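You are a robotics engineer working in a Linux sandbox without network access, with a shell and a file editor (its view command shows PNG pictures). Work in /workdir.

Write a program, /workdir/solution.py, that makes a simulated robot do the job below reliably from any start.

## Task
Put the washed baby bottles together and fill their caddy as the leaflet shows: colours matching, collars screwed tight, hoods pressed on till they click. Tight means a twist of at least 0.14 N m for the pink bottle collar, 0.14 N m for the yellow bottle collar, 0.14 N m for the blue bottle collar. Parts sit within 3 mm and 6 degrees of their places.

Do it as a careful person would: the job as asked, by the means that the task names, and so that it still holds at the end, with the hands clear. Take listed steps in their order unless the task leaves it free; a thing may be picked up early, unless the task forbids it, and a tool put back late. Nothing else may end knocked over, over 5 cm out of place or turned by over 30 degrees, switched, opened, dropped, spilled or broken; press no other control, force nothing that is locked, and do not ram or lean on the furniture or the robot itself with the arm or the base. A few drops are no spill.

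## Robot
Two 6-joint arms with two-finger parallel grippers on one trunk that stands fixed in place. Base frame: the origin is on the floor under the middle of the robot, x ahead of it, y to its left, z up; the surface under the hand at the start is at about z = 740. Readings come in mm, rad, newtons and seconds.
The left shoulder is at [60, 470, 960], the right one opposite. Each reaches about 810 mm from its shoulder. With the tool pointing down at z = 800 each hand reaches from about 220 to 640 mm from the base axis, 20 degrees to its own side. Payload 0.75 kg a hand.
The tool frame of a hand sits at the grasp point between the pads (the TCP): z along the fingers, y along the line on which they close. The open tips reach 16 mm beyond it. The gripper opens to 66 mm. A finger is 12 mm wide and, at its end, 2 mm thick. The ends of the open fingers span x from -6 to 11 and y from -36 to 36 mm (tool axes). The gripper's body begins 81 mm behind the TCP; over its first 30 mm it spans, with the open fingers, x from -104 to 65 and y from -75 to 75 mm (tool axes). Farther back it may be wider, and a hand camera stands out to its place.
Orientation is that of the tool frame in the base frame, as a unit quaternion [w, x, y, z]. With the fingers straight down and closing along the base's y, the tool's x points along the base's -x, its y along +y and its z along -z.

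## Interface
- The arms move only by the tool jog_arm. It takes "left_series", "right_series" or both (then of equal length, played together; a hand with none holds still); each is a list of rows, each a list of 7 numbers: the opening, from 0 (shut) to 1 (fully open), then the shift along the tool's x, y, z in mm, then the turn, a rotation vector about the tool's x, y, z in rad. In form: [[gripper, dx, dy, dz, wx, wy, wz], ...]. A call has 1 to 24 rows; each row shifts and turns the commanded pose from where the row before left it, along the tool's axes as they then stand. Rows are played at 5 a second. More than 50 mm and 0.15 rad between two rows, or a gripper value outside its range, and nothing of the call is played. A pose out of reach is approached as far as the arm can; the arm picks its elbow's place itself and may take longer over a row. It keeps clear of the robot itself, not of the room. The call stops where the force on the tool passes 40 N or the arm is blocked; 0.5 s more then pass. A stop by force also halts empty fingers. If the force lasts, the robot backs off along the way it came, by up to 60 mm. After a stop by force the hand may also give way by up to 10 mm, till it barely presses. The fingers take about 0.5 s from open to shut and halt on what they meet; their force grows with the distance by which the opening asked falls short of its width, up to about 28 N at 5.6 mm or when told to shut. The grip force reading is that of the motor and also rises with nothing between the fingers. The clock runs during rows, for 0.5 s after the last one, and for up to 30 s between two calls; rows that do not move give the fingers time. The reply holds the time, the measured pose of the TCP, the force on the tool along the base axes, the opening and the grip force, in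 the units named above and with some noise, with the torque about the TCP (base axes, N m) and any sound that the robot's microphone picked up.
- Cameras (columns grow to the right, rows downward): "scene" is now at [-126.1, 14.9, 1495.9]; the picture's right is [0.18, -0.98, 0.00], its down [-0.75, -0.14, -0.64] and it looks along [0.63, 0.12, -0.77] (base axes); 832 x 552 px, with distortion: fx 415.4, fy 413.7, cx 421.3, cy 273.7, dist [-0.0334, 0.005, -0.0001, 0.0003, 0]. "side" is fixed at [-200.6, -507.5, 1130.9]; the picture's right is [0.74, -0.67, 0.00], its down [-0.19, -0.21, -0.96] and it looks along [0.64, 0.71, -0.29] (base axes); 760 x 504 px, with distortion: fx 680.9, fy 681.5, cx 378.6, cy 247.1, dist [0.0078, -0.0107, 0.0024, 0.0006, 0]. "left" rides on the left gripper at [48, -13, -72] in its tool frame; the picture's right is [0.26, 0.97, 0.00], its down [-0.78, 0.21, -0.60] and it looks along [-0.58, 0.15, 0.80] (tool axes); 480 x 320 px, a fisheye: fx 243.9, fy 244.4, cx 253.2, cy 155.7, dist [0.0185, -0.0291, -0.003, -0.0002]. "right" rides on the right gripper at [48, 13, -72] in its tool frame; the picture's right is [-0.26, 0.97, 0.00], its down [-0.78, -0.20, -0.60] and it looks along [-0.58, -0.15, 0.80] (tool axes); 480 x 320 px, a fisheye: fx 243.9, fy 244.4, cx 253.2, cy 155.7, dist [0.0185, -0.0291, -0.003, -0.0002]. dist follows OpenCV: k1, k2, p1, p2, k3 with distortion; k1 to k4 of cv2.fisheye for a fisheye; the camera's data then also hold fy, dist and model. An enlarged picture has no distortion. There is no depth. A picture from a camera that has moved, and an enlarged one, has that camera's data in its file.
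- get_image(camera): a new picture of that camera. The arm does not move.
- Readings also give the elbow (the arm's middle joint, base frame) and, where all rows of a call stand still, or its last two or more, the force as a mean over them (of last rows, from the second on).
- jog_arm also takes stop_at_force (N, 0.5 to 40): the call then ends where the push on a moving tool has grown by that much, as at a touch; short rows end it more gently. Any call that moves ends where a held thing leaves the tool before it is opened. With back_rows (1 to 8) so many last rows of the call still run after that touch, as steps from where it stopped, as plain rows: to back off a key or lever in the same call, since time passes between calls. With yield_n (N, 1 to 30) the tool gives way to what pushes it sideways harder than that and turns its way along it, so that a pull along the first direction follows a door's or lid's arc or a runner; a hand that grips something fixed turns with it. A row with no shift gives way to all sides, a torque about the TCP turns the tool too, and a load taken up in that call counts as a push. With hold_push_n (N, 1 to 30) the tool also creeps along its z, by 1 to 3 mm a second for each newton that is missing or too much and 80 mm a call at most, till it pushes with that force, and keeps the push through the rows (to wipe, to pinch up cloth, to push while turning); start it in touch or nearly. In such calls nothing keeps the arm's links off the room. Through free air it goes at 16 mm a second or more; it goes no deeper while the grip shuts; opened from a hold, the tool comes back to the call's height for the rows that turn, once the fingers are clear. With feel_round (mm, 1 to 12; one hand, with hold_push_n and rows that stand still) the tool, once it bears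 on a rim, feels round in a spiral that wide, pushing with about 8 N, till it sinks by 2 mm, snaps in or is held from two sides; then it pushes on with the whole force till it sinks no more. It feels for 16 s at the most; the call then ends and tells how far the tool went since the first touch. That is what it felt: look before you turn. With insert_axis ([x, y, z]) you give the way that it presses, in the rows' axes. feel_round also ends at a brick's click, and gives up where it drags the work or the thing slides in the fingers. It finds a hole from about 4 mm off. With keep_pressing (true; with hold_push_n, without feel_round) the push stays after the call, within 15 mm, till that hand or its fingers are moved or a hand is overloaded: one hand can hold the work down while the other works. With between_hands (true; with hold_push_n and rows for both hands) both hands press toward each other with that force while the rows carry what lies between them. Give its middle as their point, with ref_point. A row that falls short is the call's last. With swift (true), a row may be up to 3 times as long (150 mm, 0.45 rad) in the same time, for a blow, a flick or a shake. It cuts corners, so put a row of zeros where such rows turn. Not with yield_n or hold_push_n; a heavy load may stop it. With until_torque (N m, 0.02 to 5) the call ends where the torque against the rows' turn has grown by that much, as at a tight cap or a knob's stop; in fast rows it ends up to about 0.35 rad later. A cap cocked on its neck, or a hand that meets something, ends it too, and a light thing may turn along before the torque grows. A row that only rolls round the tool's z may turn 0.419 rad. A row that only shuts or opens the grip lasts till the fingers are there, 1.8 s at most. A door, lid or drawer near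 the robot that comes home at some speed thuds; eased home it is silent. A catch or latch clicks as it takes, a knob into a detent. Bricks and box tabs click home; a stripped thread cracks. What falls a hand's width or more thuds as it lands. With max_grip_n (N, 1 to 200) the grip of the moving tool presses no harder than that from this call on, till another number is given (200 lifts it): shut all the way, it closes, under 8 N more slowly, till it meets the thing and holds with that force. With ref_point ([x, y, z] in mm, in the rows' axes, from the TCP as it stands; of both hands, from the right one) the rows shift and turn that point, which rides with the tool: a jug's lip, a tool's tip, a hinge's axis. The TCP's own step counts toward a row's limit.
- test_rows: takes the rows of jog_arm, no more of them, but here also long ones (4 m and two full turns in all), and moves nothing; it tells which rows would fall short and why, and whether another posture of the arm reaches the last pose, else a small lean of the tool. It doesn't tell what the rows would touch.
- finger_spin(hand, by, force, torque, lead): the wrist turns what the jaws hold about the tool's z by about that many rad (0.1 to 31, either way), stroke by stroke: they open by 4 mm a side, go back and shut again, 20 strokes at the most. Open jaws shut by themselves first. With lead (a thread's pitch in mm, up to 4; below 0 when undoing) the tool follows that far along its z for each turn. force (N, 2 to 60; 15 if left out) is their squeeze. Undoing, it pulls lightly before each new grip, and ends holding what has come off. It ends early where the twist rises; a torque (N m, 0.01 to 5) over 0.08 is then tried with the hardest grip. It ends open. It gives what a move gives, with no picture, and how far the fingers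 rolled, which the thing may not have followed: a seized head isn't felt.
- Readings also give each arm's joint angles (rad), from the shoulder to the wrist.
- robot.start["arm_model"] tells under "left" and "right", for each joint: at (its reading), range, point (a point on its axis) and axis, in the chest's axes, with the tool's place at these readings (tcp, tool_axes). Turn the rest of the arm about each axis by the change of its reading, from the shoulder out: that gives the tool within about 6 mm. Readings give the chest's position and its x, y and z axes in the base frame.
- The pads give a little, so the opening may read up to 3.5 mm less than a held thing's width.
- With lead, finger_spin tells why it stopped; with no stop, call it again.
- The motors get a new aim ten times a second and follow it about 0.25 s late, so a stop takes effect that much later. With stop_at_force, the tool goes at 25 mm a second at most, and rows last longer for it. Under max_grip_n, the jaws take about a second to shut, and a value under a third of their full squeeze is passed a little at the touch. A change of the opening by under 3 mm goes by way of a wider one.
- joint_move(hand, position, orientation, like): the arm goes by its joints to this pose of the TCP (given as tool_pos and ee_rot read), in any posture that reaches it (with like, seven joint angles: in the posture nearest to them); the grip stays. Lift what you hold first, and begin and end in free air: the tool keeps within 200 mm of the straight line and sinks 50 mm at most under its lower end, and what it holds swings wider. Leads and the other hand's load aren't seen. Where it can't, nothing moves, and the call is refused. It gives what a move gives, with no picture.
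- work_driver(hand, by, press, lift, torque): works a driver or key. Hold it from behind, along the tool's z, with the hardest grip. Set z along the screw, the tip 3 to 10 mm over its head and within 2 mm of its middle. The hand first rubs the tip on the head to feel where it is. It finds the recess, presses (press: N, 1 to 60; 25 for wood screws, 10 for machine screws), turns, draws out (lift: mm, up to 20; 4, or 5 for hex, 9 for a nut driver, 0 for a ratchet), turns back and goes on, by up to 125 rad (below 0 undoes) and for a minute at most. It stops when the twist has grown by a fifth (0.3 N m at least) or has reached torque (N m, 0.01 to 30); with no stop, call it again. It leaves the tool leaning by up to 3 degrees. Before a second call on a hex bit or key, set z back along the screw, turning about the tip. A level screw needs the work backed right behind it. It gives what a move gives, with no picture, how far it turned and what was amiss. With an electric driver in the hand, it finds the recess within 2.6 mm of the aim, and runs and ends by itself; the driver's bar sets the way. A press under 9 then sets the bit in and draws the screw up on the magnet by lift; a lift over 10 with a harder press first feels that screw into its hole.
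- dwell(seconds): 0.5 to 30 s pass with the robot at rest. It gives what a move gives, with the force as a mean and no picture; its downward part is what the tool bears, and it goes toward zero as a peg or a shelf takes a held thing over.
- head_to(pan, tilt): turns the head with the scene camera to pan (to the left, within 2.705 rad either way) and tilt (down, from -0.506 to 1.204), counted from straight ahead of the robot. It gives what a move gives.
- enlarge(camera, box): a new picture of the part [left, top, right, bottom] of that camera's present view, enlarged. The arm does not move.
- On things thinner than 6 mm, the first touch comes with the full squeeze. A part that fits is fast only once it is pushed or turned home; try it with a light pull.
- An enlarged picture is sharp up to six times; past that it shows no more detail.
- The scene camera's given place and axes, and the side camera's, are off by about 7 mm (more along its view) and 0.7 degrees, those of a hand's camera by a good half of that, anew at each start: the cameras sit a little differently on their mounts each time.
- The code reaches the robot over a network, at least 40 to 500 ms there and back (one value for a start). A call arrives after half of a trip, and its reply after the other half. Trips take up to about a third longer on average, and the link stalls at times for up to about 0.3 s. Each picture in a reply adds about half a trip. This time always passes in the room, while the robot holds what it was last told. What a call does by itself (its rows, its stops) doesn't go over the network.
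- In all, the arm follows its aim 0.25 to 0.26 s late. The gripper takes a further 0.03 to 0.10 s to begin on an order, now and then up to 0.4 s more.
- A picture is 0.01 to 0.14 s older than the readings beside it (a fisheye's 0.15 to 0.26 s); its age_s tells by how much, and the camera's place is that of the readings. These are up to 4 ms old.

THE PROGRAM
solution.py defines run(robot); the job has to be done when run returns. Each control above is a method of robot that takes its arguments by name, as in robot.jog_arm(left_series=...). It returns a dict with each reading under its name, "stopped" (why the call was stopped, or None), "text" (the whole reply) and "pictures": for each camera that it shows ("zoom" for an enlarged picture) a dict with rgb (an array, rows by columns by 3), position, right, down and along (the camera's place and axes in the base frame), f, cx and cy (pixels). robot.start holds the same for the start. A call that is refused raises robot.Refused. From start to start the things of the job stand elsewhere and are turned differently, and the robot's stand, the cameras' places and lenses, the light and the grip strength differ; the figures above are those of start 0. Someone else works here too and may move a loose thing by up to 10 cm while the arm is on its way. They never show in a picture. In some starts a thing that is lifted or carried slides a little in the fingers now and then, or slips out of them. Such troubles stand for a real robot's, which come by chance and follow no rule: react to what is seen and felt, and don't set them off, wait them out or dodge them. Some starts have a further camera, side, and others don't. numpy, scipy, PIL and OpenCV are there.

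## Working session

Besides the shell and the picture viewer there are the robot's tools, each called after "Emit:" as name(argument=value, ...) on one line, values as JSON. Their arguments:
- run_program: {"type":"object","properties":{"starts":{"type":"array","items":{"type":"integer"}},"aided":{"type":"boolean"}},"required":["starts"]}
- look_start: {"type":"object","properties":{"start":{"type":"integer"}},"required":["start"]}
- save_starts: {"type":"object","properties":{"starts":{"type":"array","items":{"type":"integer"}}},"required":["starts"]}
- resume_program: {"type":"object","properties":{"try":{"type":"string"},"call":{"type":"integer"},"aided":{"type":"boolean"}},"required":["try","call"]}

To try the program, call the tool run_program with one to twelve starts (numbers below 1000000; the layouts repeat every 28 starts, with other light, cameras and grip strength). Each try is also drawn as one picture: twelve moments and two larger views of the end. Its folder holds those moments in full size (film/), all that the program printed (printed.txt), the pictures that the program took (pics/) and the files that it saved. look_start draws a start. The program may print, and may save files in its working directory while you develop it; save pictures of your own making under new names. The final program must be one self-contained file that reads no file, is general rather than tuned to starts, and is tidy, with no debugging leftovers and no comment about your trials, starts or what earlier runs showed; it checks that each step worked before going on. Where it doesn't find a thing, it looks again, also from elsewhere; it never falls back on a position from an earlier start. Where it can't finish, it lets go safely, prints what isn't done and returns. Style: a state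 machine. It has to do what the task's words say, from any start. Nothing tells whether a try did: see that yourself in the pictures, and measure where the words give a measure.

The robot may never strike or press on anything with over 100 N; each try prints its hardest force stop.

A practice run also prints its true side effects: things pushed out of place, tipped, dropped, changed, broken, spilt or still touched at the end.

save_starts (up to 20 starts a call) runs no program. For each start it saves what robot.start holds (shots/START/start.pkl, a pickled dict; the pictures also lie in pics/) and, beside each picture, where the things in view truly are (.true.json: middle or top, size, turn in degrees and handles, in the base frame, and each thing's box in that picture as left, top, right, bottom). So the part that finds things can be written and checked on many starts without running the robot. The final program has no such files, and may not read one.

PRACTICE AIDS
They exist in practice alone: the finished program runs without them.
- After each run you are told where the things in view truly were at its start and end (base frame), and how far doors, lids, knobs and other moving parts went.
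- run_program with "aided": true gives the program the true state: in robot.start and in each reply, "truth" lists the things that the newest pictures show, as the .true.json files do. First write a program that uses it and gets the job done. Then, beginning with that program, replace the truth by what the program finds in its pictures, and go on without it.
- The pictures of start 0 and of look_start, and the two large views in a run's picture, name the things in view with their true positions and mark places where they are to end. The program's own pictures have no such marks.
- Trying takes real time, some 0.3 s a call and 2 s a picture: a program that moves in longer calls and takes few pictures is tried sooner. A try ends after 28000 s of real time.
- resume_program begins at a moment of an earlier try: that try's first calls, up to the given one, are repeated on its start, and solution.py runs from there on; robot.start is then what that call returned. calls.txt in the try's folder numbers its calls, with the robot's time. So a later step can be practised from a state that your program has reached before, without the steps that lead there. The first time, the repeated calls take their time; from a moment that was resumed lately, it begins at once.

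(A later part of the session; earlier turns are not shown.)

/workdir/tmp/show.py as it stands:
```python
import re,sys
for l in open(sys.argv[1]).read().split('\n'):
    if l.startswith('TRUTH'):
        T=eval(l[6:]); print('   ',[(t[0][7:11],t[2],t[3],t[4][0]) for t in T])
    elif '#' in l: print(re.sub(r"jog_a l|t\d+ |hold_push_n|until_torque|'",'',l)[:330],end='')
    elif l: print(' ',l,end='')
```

```bash
cd /workdir && python3 tmp/show.py runs/013_start0/log.txt
```

```text
    [('baby', 22.0, 1, 749.0), ('bott', 104.0, 1, 849.0)]
   #2  n18 {: 4} p[505.1 199.5 866.8] w45.5 g27.6 F[-6.3  4.1  6.1] Mz0.1    q6 2.59    [('baby', 8.0, 0, 749.0), ('bott', -50.0, 0, 848.0)]
   #4 joint l n0  p[505.1 199.5 866.8] w45.5 g28.0 F[-2.2  2.3 -2.8] Mz-0.04     #5  n3  p[504.8 199.7 867. ] w58.4 g0.1 F[-2.5  3.  -1. ] Mz-0.03     #6  n24  p[506.2 196.8 877.5] w58.4 g0.1 F[ 5.9 -4.6 -1.6] Mz0.01     #7  n16  p[505.8 197.3 877.5] w58.4 g0.1 F[ 2.2 -2.3 -2.2] Mz-0.04     #8  n3  p[504.8 199.2 868.7] w58.4 g0.0 F[ 1.5 -0.5  3.2] Mz0.02     #9  n4  p[505.2 199.4 868.1] w45.5 g28.4 F[ 4.6 -2.8  6.5] Mz0.09      [('baby', 8.0, 0, 749.0), ('bott', -50.0, 0, 848.0)]
   #11  n18 {: 4} p[504.9 199.5 867.2] w45.5 g28.6 F[-6.5  4.9  5.6] Mz0.03    q6 0.09    [('baby', 4.0, 1, 749.0), ('bott', 155.0, 1, 847.0)]
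   #13  n18 {: 4} p[505.6 199.7 865.4] w45.5 g27.9 F[ 1.6 -1.6  8.5] Mz0.06    q6 2.79    [('baby', 3.0, 0, 749.0), ('bott', 1.0, 0, 845.0)]
   #15 joint l n0  p[505.5 199.7 865.4] w45.5 g27.7 F[-3.5  2.3 -1.1] Mz-0.04     #16  n3  p[505.4 199.8 865.6] w57.7 g0.0 F[-1.5  1.4 -0.8] Mz-0.04     #17  n24  p[505.  198.1 872.5] w57.7 g0.0 F[ 7.3 -4.3 -3.6] Mz-0.03     #18  n16  p[504.6 198.6 873.5] w57.7 g0.1 F[ 5.8 -4.3 -3.3] Mz0.04     #19  n3  p[505.5 198.  865.7] w57.7 g0.0 F[0.9 0.3 3.7] Mz-0.03     #20  n4  p[505.5 198.2 865.2] w45.8 g27.7 F[-1.2  0.3  3.7] Mz0.04      [('baby', 3.0, 0, 749.0), ('bott', 1.0, 0, 845.0)]
   #22  n3 {: 4} p[505.2 197.7 864.9] w45.8 g27.3 F[ 3.4 -2.2 12.3] Mz0.11    q6 -2.16    [('baby', 2.0, 0, 749.0), ('bott', -24.0, 0, 845.0)]
   #24  n3 {: 4} p[504.5 197.7 864.8] w45.8 g27.8 F[ 4.4 -4.2  9.3] Mz0.11    q6 -1.72    [('baby', 2.0, 0, 749.0), ('bott', -50.0, 0, 845.0)]
   #26  n3 {: 4} p[504.1 198.1 864.7] w45.8 g27.9 F[-5.5  3.7  5.8] Mz0.05    q6 -1.27    [('baby', 2.0, 0, 749.0), ('bott', -76.0, 0, 845.0)]
   #28  n3 {: 4} p[504.4 199.2 864.3] w45.8 g28.2 F[-2.   1.4  8.3] Mz0.1    q6 -0.82    [('baby', 2.0, 1, 749.0), ('bott', -101.0, 1, 844.0)]
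   #30  n3 {: 4} p[504.6 199.5 864.2] w45.8 g27.8 F[-4.1  2.5  7.3] Mz0.05    q6 -0.36    [('baby', 2.0, 1, 749.0), ('bott', -127.0, 1, 844.0)]
   #32  n3 {: 4} p[504.9 199.6 864.1] w45.8 g27.8 F[-2.1  1.6  5.7] Mz0.11    q6 0.08    [('baby', 1.0, 1, 749.0), ('bott', -153.0, 1, 844.0)]
   #34  n10 {: 10} p[506.3 198.7 864.3] w45.8 g27.8 F[-1.3  0.1 13.3] Mz0.11      [('baby', 2.0, 2, 748.0), ('bott', -153.0, 2, 844.0)]
   #36  n3 {: 10} p[506.1 198.1 864.1] w45.8 g28.4 F[-5.5  4.  10.9] Mz0.04    q6 0.53    [('baby', 1.0, 2, 748.0), ('bott', -178.0, 2, 843.0)]
   #38  n2 {: 10} p[506.1 197.7 863.7] w45.8 g27.4 F[-6.1  2.9 11.7] Mz0.02    q6 0.83    [('baby', 0.0, 3, 748.0), ('bott', 165.0, 3, 843.0)]
   #40  n10 {: 20} p[506.7 196.9 863.2] w45.8 g27.0 F[-6.7  3.1 21.9] Mz0.09      [('baby', 1.0, 3, 748.0), ('bott', 166.0, 3, 843.0)]
   #42  n3 {: 20} p[507.2 198.4 861.3] w45.8 g27.5 F[-10.9   7.8  18.8] Mz0.12    q6 1.28    [('baby', 0.0, 2, 748.0), ('bott', 141.0, 2, 843.0)]
   #44  n2 {: 20} p[507.3 199.3 860.5] w45.8 g28.0 F[-4.6  3.3 21.5] Mz0.2    q6 1.58    [('baby', -1.0, 1, 748.0), ('bott', 124.0, 1, 843.0)]
   #46  n10 {: 28} p[509.4 199.3 850. ] w44.4 g28.0 F[-6.1  3.3 33.4] Mz0.13      [('baby', 1.0, 2, 748.0), ('bott', 126.0, 1, 843.0)]
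   #48  n3 {: 28} p[508.1 199.2 848.7] w44.1 g26.4 F[-6.5  2.4 29.1] Mz0.51    q6 1.99    [('baby', -19.0, 1, 748.0), ('bott', 104.0, 1, 843.0)]
   #50  n2 {: 28} p[508.7 198.9 848.7] w43.8 g25.6 F[-6.3  4.1 30.7] Mz0.44    q6 2.3    [('baby', -37.0, 1, 749.0), ('bott', 86.0, 1, 843.0)]
    [('baby', -37.0, 1, 749.0), ('bott', 86.0, 1, 843.0)]
   #53 joint l n0  p[508.5 198.6 849.1] w43.8 g26.1 F[ 2.5 -1.1  0.4] Mz0.0     #54  n3  p[508.3 198.8 849.3] w57.7 g0.0 F[ 0.   0.1 -1.7] Mz-0.05     #55  n24  p[504.9 198.2 873.7] w57.7 g0.0 F[ 1.1 -1.3 -2.2] Mz0.01     #56  n16  p[505.  197.7 873.7] w57.7 g0.0 F[ 5.6 -2.8 -3.3] Mz-0.03     #57  n3  p[505.1 199.  864.4] w57.7 g0.0 F[ 2.5 -2.   2.9] Mz0.09     #58  n4  p[505.3 199.  864.2] w46.9 g28.3 F[-2.   0.8  3.4] Mz0.0      [('baby', -37.0, 0, 749.0), ('bott', 86.0, 0, 843.0)]
   #60  n14 {: 28} p[508.9 192.4 848.9] w43.8 g27.2 F[-4.4  0.3 31.2] Mz0.12     #61  n1 {: 28} p[509.  192.5 849. ] w43.8 g27.3 F[-14.5   8.5  26.3] Mz-0.06     #62  n5 {: 28, : 0.05} p[508.7 191.9 849.2] w43.8 g27.1 F[ 0.1 -0.7  2. ] Mz-0.02 stopped in row 2 (left hand): the torque grew by the amount asked; the commanded pose is now the measured one stopped in row 2 (left hand): the torque grew by the amount asked; the commanded pose is now the measured one  q6 -2.63    [('baby', -36.0, 2, 749.0), ('bott', 96.0, 2, 843.0)]
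   #64  n1 {: 28} p[508.8 191.8 849.3] w43.8 g27.0 F[-1.9  1.6  7.5] Mz-0.02     #65  n5 {: 28, : 0.08} p[509.2 188.  849.6] w43.8 g27.3 F[-0.1 -0.6  0.1] Mz-0.01 stopped in row 3 (left hand): the torque grew by the amount asked; the commanded pose is now the measured one stopped in row 3 (left hand): the torque grew by the amount asked; the commanded pose is now the measured one  q6 -2.57    [('baby', -34.0, 5, 748.0), ('bott', 92.0, 5, 842.0)]
   #67  n1 {: 28} p[509.7 188.3 849.7] w43.8 g27.3 F[ 0.4 -0.7  6.4] Mz0.03     #68  n5 {: 28, : 0.11} p[509.1 183.6 849.6] w43.8 g27.3 F[-2.8  1.   0.1] Mz-0.03 stopped in row 3 (left hand): the torque grew by the amount asked; the commanded pose is now the measured one stopped in row 3 (left hand): the torque grew by the amount asked; the commanded pose is now the measured one  q6 -2.47    [('baby', -32.0, 6, 747.0), ('bott', 86.0, 7, 842.0)]
   #70  n1 {: 28} p[510.2 184.1 849.5] w43.8 g26.5 F[ 1.2 -1.6  5.2] Mz0.01     #71  n5 {: 28, : 0.14} p[510.5 179.5 849.2] w43.4 g26.4 F[ 0.9 -0.9  0. ] Mz-0.09 stopped in row 3 (left hand): the torque grew by the amount asked; the commanded pose is now the measured one stopped in row 3 (left hand): the torque grew by the amount asked; the commanded pose is now the measured one  q6 -2.37    [('baby', -29.0, 7, 747.0), ('bott', 81.0, 7, 841.0)]
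   #73  n1 {: 28} p[511.4 180.6 849.7] w43.4 g26.3 F[-0.7  1.1  3.2] Mz-0.1     #74  n5 {: 28, : 0.17} p[509.6 177.2 848.9] w43.0 g25.7 F[ 2.4 -0.2  0.8] Mz-0.05 stopped in row 3 (left hand): the torque grew by the amount asked; the commanded pose is now the measured one stopped in row 3 (left hand): the torque grew by the amount asked; the commanded pose is now the measured one  q6 -2.29    [('baby', -34.0, 9, 747.0), ('bott', 77.0, 9, 841.0)]
   #76  n1 {: 28} p[510.8 177.7 848.9] w43.0 g26.3 F[-5.6  3.4  4.8] Mz-0.1     #77  n5 {: 28, : 0.2} p[512.5 175.4 848.5] w43.0 g25.3 F[ 3.1 -2.2  0.7] Mz-0.08 stopped in row 3 (left hand): the torque grew by the amount asked; the commanded pose is now the measured one stopped in row 3 (left hand): the torque grew by the amount asked; the commanded pose is now the measured one  q6 -2.22    [('baby', -34.0, 8, 747.0), ('bott', 75.0, 8, 841.0)]
   #79  n1 {: 28} p[513.6 176.  848.6] w43.0 g25.4 F[ 1.2 -0.4  3.2] Mz-0.08     #80  n5 {: 28, : 0.25} p[513.4 172.5 847.9] w42.7 g23.9 F[ 3.3 -0.9  0.2] Mz0.0 stopped in row 4 (left hand): the torque grew by the amount asked; the commanded pose is now the measured one stopped in row 4 (left hand): the torque grew by the amount asked; the commanded pose is now the measured one  q6 -2.1    [('baby', -35.0, 9, 747.0), ('bott', 72.0, 9, 841.0)]
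```

```bash
cd /workdir; ls; wc -l src/*.py dev/*.py solution.py
```

```text
dev
old
pics
runs
shots
solution.py
src
start0
tmp
  157 src/a_geom.py
  453 src/b_vision.py
   69 src/c_parts.py
  211 src/d_arm.py
  221 src/e_world.py
  128 src/f_moves.py
   23 dev/colours.py
   51 dev/fingerfit.py
   25 dev/kinfit.py
   28 dev/servo.py
   91 dev/shapefit.py
   34 dev/survey.py
   32 dev/survey_fit.py
    6 dev/truth.py
   82 dev/util.py
   24 solution.py
 1635 total
```

```bash
cd /workdir; cat src/a_geom.py src/c_parts.py src/d_arm.py
```

```text
import time
from functools import lru_cache

import cv2
import numpy as np
from scipy.spatial import ConvexHull
from scipy.spatial.transform import Rotation

X, Y, Z = np.eye(3)


# ---------------------------------------------------------------- geometry

def unit(v):
    v = np.asarray(v, float)
    return v / np.maximum(np.linalg.norm(v, axis=-1, keepdims=True), 1e-12)


def norm(v):
    return float(np.linalg.norm(v))


def turn(vector):
    """Rotation matrix of a rotation vector."""
    return cv2.Rodrigues(np.asarray(vector, float))[0]


def turn_vector(matrix):
    return Rotation.from_matrix(matrix).as_rotvec()


def swing(a, b):
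    """The smallest rotation that takes direction a to direction b."""
    c = np.cross(unit(a), unit(b))
    if norm(c) < 1e-9 and np.dot(a, b) < 0:
        return turn(np.pi * unit(np.cross(a, [0.6, 0.48, 0.64])))
    return turn(unit(c) * np.arctan2(norm(c), unit(a) @ unit(b)))


def angle_between(a, b):
    return float(np.arccos(np.clip(unit(a) @ unit(b), -1, 1)))


def wrap(angle):
    return (angle + np.pi) % (2 * np.pi) - np.pi


class Pose:
    """A rigid transform: axes R (as columns) and origin p in mm."""

    def __init__(self, R=None, p=(0, 0, 0)):
        self.R = np.eye(3) if R is None else np.array(R, float)
        self.p = np.array(p, float)

    def __matmul__(self, other):
        return Pose(self.R @ other.R, self.R @ other.p + self.p)

    def __call__(self, points):
        return np.asarray(points, float) @ self.R.T + self.p

    def inv(self):
        return Pose(self.R.T, -self.R.T @ self.p)

    def shifted(self, by):
        return Pose(self.R, self.p + by)

    def advanced(self, mm):
        return self.shifted(mm * self.z)

    def turned(self, R, about):
        return Pose(R @ self.R, R @ (self.p - about) + about)

    def blend(self, other, s):
        return Pose(turn(s * turn_vector(other.R @ self.R.T)) @ self.R, self.p + s * (other.p - self.p))

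    def offset_to(self, other):
        """Shift and turn, along the base axes, that lead to the other pose."""
        return np.r_[other.p - self.p, turn_vector(other.R @ self.R.T)]

    def nudged(self, offset):
        return Pose(turn(offset[3:]) @ self.R, self.p + offset[:3])

    @property
    def z(self):
        return self.R[:, 2]


# -------------------------------------------------------------- kinematics

SHOULDER = {'left': np.array([60., 470, 960]), 'right': np.array([60., -470, 960])}
UPPER_ARM = np.array([60., 0, 300])
FOREARM, HAND = 300.0, 200.0
JOINT_LOW = np.array([-3.054, -1.815, 0.035, -3.054, -1.832, -3.054])
JOINT_HIGH = np.array([3.054, 1.2217, 3.106, 3.054, 2.199, 3.054])
JOINT_AXES = (Z, Y, Y, X, Y, X)
TOOL_IN_WRIST = turn(Y * np.pi / 2)


def joints_of(reading, side):
    """The six joint angles, with the same sense of turning for both arms."""
    s = -1 if side == 'left' else 1
    return np.array(reading)[[0, 1, 3, 4, 5, 6]] * [s, 1, 1, s, 1, s]


def chain(q, side):
    """Tool pose, and a point on each joint's axis and its direction."""
    return cached_chain(tuple(q), side)


@lru_cache(maxsize=64)
def cached_chain(q, side):
    links = (0 * X, UPPER_ARM, FOREARM * X, 0 * X, HAND * X, 0 * X)
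    R, p, points, axes = np.eye(3), SHOULDER[side], [], []
    for angle, axis, link in zip(np.subtract(q, [0, 0, np.pi / 2, 0, 0, 0]), JOINT_AXES, links):
        points.append(p)
        axes.append(R @ axis)
        R = R @ turn(axis * angle)
        p = p + R @ link
    return Pose(R @ TOOL_IN_WRIST, p), np.array(points), np.array(axes)


def jacobian(q, side):
    tool, points, axes = chain(q, side)
    return np.vstack([np.cross(axes, tool.p - points).T, axes.T])


def solve_joints(pose, side, near=None):
    """Elbow-up joint angles for a tool pose (the wrist as near as can be to `near`), or None."""
    w = pose.p - HAND * pose.z - SHOULDER[side]
    upper, span = norm(UPPER_ARM), norm(w)
    if not 60 < span < upper + FOREARM - 0.5:
        return None
    lean = np.arctan2(UPPER_ARM[0], UPPER_ARM[2])
    at_shoulder = np.arccos((upper ** 2 + span ** 2 - FOREARM ** 2) / (2 * upper * span))
    at_elbow = np.arccos((upper ** 2 + FOREARM ** 2 - span ** 2) / (2 * upper * FOREARM))
    q = np.array([np.arctan2(w[1], w[0]), np.arctan2(norm(w[:2]), w[2]) - at_shoulder - lean,
                  np.pi - at_elbow + lean, 0, 0, 0])
    M = (turn(Z * q[0]) @ turn(Y * (q[1] + q[2] - np.pi / 2))).T @ pose.R @ TOOL_IN_WRIST.T
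    q[3:] = np.arctan2(M[1, 0], -M[2, 0]), np.arccos(np.clip(M[0, 0], -1, 1)), np.arctan2(M[0, 1], M[0, 2])
    flipped = np.r_[q[:3], wrap(q[3] + np.pi), -q[4], wrap(q[5] + np.pi)]
    if near is None:
        return q if abs(q[3]) <= abs(flipped[3]) else flipped
    return min((q, flipped), key=lambda c: norm(c - near))


def joint_margin(q):
    return -1.0 if q is None else float(min((q - JOINT_LOW).min(), (JOINT_HIGH - q).min()))


def heading(point, side):
    d = np.asarray(point)[:2] - SHOULDER[side][:2]
    return float(np.arctan2(d[1], d[0]))


def pointing(yaw, lean=0.0, roll=0.0):
    """Tool axes: down, leaning toward the direction `yaw` by `lean`, the camera on the near side."""
    return turn(Z * yaw) @ turn(Y * (np.pi - lean)) @ turn(Z * roll)
from b_vision import *


# ------------------------------------------------------------- the bottle set

TABLE = 740.0
PLATE = 8.0
COLOURS = ('pink', 'yellow', 'blue')
UPSIDE_DOWN = turn(X * np.pi)

SHAPES = {
    'bottle': Shape([(0, 0), (23.2, 0), (26, 4.2), (26.1, 10.3), (26.1, 76.6), (19, 89), (19, 105), (15, 105),
                     (15, 89), (0, 89)], white=(0, 1, 2, 4, 5, 6, 7, 8), unseen=(7, 8)),
    'teat': Shape([(0, 0), (13.5, 0), (13.5, 3.3), (18.5, 3.3), (18.5, 5.7), (13.5, 5.9), (13.5, 16.2), (10.2, 22.6),
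                   (5, 26.4), (5.4, 34.5), (3.6, 39), (0, 39)], unseen=(0, 1)),
    'collar': Shape([(20, 13.5), (20, 0), (23.6, 0), (23.6, 15), (18.8, 15), (18.8, 20.2), (17.6, 21.5), (14.4, 21.5),
                     (14.4, 13.5), (20, 13.5)], unseen=(0,)),
    'hood': Shape([(0, 0), (22.4, 0), (21.4, 33.8), (16, 42), (0, 42)]),
    'brush': Shape([(0, 0), (6.5, 0), (6.5, 62), (3.5, 70), (1.3, 70), (1.3, 83), (6.5, 84), (3, 114), (0, 114)],
                   white=(4, 5, 6, 7), unseen=(3, 4, 5, 6, 7)),
    'cup': Shape([(30, 0), (31.9, 0), (31.9, 31), (30.5, 32), (27.1, 27), (27, 0), (30, 0)]),
    'tube': Shape([(10, 0), (11.5, 0), (11.5, 30), (9.8, 31), (7.8, 28), (7.8, 0), (10, 0)]),
    'socket': Shape([(10, 0), (11, 0), (11, 25), (8.5, 25), (8.5, 0), (10, 0)]),
}
# Places along the caddy, counted from its middle cup toward the pink one.
CADDY_PLACES = {'pink': 85.0, 'yellow': 0.0, 'blue': -85.0, 'green': -145.0}


def finger_shapes(sign):
    """The tapered blade and the knuckle of one finger, in tool axes with the jaws shut."""
    mirror = [1, sign, 1]
    blade = [(7.7, 0, 17.1), (-2.1, 0, 17.1), (7.7, 2.2, 17.1), (-2.1, 2.2, 17.1),
             (22.5, 6.7, -55), (-27.3, 6.7, -55), (22.5, 31.9, -55), (-27.3, 31.9, -55)]
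    knuckle = [(x, y, z) for x in (-27, 30) for y in (5, 38) for z in (-30, -75)]
    return (Wedge(np.array(blade) * mirror, [(0, 1, 1), (1, 5, 0.5), (2, 6, 0.45)]),
            Wedge(np.array(knuckle) * mirror))


FINGERS = {sign: finger_shapes(sign) for sign in (-1, 1)}


def box_points(low, high, step=9.0):
    """Points on the faces of a box."""
    grid = np.stack(np.meshgrid(*[np.linspace(a, b, int((b - a) / step) + 2) for a, b in zip(low, high)]), -1)
    grid = grid.reshape(-1, 3)
    return grid[((grid == low) | (grid == high)).any(1)]


def blade_points(sign):
    corners = FINGERS[sign][0].corners
    return np.vstack([corners[:4] + s * (corners[4:] - corners[:4]) for s in np.linspace(0, 0.7, 9)]
                     + [box_points((-27, 5, -75), (30, 38, -30)) * [1, sign, 1]])


FINGER_POINTS = {sign: blade_points(sign) for sign in (-1, 1)}
PALM_POINTS = np.vstack([box_points((-35, -75, -111), (35, 75, -81)), box_points((-104, -25, -170), (-35, 25, -81), 14),
                         box_points((35, -28, -111), (66, 28, -62)), box_points((-40, -40, -230), (45, 40, -111), 20)])


def hand_points(width):
    """Points on the outside of a gripper, in tool axes."""
    return np.vstack([PALM_POINTS] + [FINGER_POINTS[sign] + [0, sign * width / 2, 0] for sign in (-1, 1)])


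def shape_points(shape):
    """Points on the outside of a part."""
    phi = np.linspace(0, 2 * np.pi, 14, endpoint=False)
    return np.vstack([np.column_stack([shape.radius * np.cos(phi), shape.radius * np.sin(phi), z + 0 * phi])
                      for z in np.linspace(0, shape.height, int(shape.height / 12) + 2)])
from c_parts import *


# ------------------------------------------------------------------ the arms

FULL_OPENING = 66.0


class Trouble(Exception):
    """A step did not work out."""


def pose_of(reply, side):
    w, x, y, z = reply[side + '_ee_rot']
    return Pose(Rotation.from_quat([x, y, z, w]).as_matrix(), reply[side + '_tool_pos'])


def eased(count):
    """Shares of a way, one for each row, slow at both ends."""
    s = np.arange(1, count + 1) / count
    return 0.35 * s + 0.65 * (1 - np.cos(np.pi * s)) / 2


class Arm:
    """One arm, and the frame of its tool. Poses are true ones: the belief holds how the readings are off."""

    OFFSET_SPREAD = np.r_[np.radians([1.5, 1.5, 1.5, 4, 3, 3]), 5, 5, 4]
    PLAY_SPREAD = np.r_[np.radians([0.1, 0.12, 0.2, 0.45, 0.5, 0.4]), 0.7, 0.7, 0.8]
    FRICTION = np.array([2.0, 7.0, 5.0, 3.0, 3.5, 3.0]) * 1e-3

    def __init__(self, link, side):
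        self.link, self.side, self.belief = link, side, link.belief
        self.offsets, self.play = self.belief.add(self.OFFSET_SPREAD), self.belief.add(self.PLAY_SPREAD)
        self.read(link.robot.start)
        self.aim, self.aim_known = self.reading, False
        self.goal = self.q
        self.grip = min(self.width / FULL_OPENING, 1.0)
        self.bias = np.zeros(3)
        mount = self.reading.inv() @ given_pose(link.robot.start['pictures'][side])
        self.camera = Frame(mount, self, self.belief, self.belief.add(spreads(3.5, 0.3)))
        self.held = None

    def read(self, reply):
        if self.side + '_tool_pos' in reply:
            self.q = joints_of(reply[self.side + '_joint angles'], self.side)
            self.refine(pose_of(reply, self.side))
            self.width = reply[self.side + '_grip_width']
            self.squeeze = reply[self.side + '_finger_force']
            self.force = np.array(reply[self.side + '_contact_force'])
            self.moment = np.array(reply[self.side + '_moment'])

    def refine(self, reading):
        """Bring the joint angles in line with a reading of the tool's pose."""
        scale = np.array([1, 1, 1, 60, 60, 60])
        J = jacobian(self.q, self.side) * scale[:, None]
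        rest = chain(self.q, self.side)[0].offset_to(reading) * scale
        self.reading, self.q = reading, self.q + np.linalg.solve(J.T @ J + 300 * np.eye(6), J.T @ rest)

    # -- the model of the true arm

    @property
    def error(self):
        return self.belief.mean[self.offsets] + self.belief.mean[self.play]

    def pose_at(self, q):
        error = self.error
        return chain(q + error[:6], self.side)[0].shifted(error[6:])

    @property
    def pose(self):
        return self.pose_at(self.q)

    def twists(self, belief):
        twists = np.zeros((6, len(belief.mean)))
        if belief is self.belief:
            _, points, axes = chain(self.q + self.error[:6], self.side)
            joints = np.vstack([np.cross(points + self.error[6:], axes).T, axes.T])
            twists[:, self.offsets] = twists[:, self.play] = np.hstack([joints, np.eye(6)[:, :3]])
        return twists

    def joints_for(self, pose, near=None):
        """The readings at which the tool truly has this pose, or None."""
        error = self.error
        q = solve_joints(pose.shifted(-error[6:]), self.side, None if near is None else near + error[:6])
        return None if q is None else q - error[:6]

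    def reaches(self, pose, margin=0.04, near=None):
        q = self.joints_for(pose, near)
        return joint_margin(q) > margin and q[2] > 0.4

    def forget_play(self, keep):
        self.belief.fade(self.play, keep, self.PLAY_SPREAD)

    def fingers(self):
        """Both fingers as bodies, the blades first."""
        return [Body(FINGERS[sign][piece], 'black', Frame(Pose(None, Y * sign * self.width / 2), self))
                for piece in (0, 1) for sign in (-1, 1)]

    # -- moving

    def lag(self, q, direction):
        """How far each joint's command must lead it, given the way that it moves."""
        reach = norm((chain(q, self.side)[1][4] - SHOULDER[self.side])[:2]) / 500
        sag = np.array([0, -0.022 * reach, -0.005, 0, 0, 0])
        friction = self.FRICTION * [1, 1.8 * reach, 1, 1, 1, 1]
        return sag + direction * friction

    def play_rows(self, aims, grip=None, **options):
        """Send commanded poses as rows; True if they were all played."""
        self.grip = self.grip if grip is None else float(np.clip(grip, 0, 1))
        rows = []
        for aim in aims:
            step = self.aim.offset_to(aim)
            count = int(max(norm(step[:3]) / 48, norm(step[3:]) / 0.145)) + 1
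            for part in [self.aim.blend(aim, (k + 1) / count) for k in range(count)]:
                local = self.aim.inv() @ part
                rows.append([self.grip, *map(float, local.p), *map(float, turn_vector(local.R))])
                self.aim = part
        for first in range(0, len(rows), 24):
            reply = self.link.call('jog_arm', **{self.side + '_series': rows[first:first + 24]}, **options)
            if reply['stopped']:
                self.lose_aim()
                return False
        return True

    def lose_aim(self):
        """After a stop the commanded pose is no longer known: take it to be where the tool rests."""
        self.aim = chain(self.q + self.lag(self.q, np.zeros(6)), self.side)[0]
        self.aim_known, self.goal = False, self.q

    def follow(self, joints, **options):
        """Move through joint readings, with the commands leading by the expected lag."""
        aims, last = [], self.q
        direction = np.zeros(6)
        for k, q in enumerate(joints):
            ahead = joints[min(k + 1, len(joints) - 1)] - last
            direction = np.where(np.abs(ahead) > 1e-3, np.sign(ahead), direction)
            aims.append(chain(q + self.lag(q, direction), self.side)[0].shifted(self.bias))
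            last = np.where(np.abs(ahead) > 1e-3, q, last)
        self.goal = joints[-1]
        return self.play_rows(aims, **options)

    def line(self, target, speed=120.0, start=None, **options):
        """Move the tool along a straight line, at `speed` mm a second."""
        start = start or self.pose_at(self.goal)
        step = start.offset_to(target)
        length = max(norm(step[:3]), 220 * norm(step[3:]))
        self.forget_play(np.exp(-length / 250))
        joints, q = [], self.q
        for s in eased(max(2, int(np.ceil(5 * length / speed)))):
            q = self.joints_for(start.blend(target, s), q)
            if joint_margin(q) < 0:
                raise Trouble(f'the {self.side} hand cannot reach {np.round(target.p)}')
            joints.append(q)
        return self.follow(joints, **options)

    def swing_to(self, q):
        """Go by the joints to these readings, through free air."""
        self.forget_play(np.exp(-norm(q - self.q) / 0.5))
        aim = chain(q + self.lag(q, np.sign(np.round(q - self.q, 2))), self.side)[0]
        x, y, z, w = map(float, Rotation.from_matrix(aim.R).as_quat())
        like = np.insert(joints_of(np.insert(q, 2, 0), self.side), 2, 0)
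        reply = self.link.call('joint_move', hand=self.side, position=[float(v) for v in aim.p],
                               orientation=[w, x, y, z], like=[float(v) for v in like])
        self.aim, self.aim_known, self.goal = aim, True, q
        if reply['stopped']:
            self.lose_aim()
        return not reply['stopped']

    def creep(self, target, back, point=(0, 0, 0)):
        """Come slowly onto a pose from a little way back, and allow for the miss from then on."""
        start = target.shifted(back)
        self.line(start, 70)
        self.line(target, 14)
        miss = target(point) - self.pose(point)
        self.bias = np.clip(self.bias + 0.7 * miss, -4, 4)

    def set_grip(self, width, rows=2, **options):
        return self.play_rows([self.aim] * rows, grip=width / FULL_OPENING, **options)


class Link:
    """The calls to the robot; it keeps both arms' readings up to date."""

    def __init__(self, robot):
        self.robot, self.belief = robot, Belief()
        self.arms = {side: Arm(self, side) for side in SHOULDER}
        self.heard = ''
        self.reply = robot.start

    def call(self, name, **arguments):
        try:
            reply = getattr(self.robot, name)(**arguments)
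        except self.robot.Refused as refusal:
            raise Trouble(f'{name} was refused: {refusal}')
        for arm in self.arms.values():
            arm.read(reply)
        self.reply = reply
        return reply

    def picture(self, camera, box=None):
        if camera in self.arms:
            time.sleep(0.25)
        if box is None:
            picture = self.call('get_image', camera=camera)['pictures'][camera]
        else:
            picture = self.call('enlarge', camera=camera, box=[int(round(v)) for v in box])['pictures']['zoom']
        if camera in self.arms:
            arm = self.arms[camera]
            arm.refine(given_pose(picture) @ arm.camera.rest.inv())
        return picture
```

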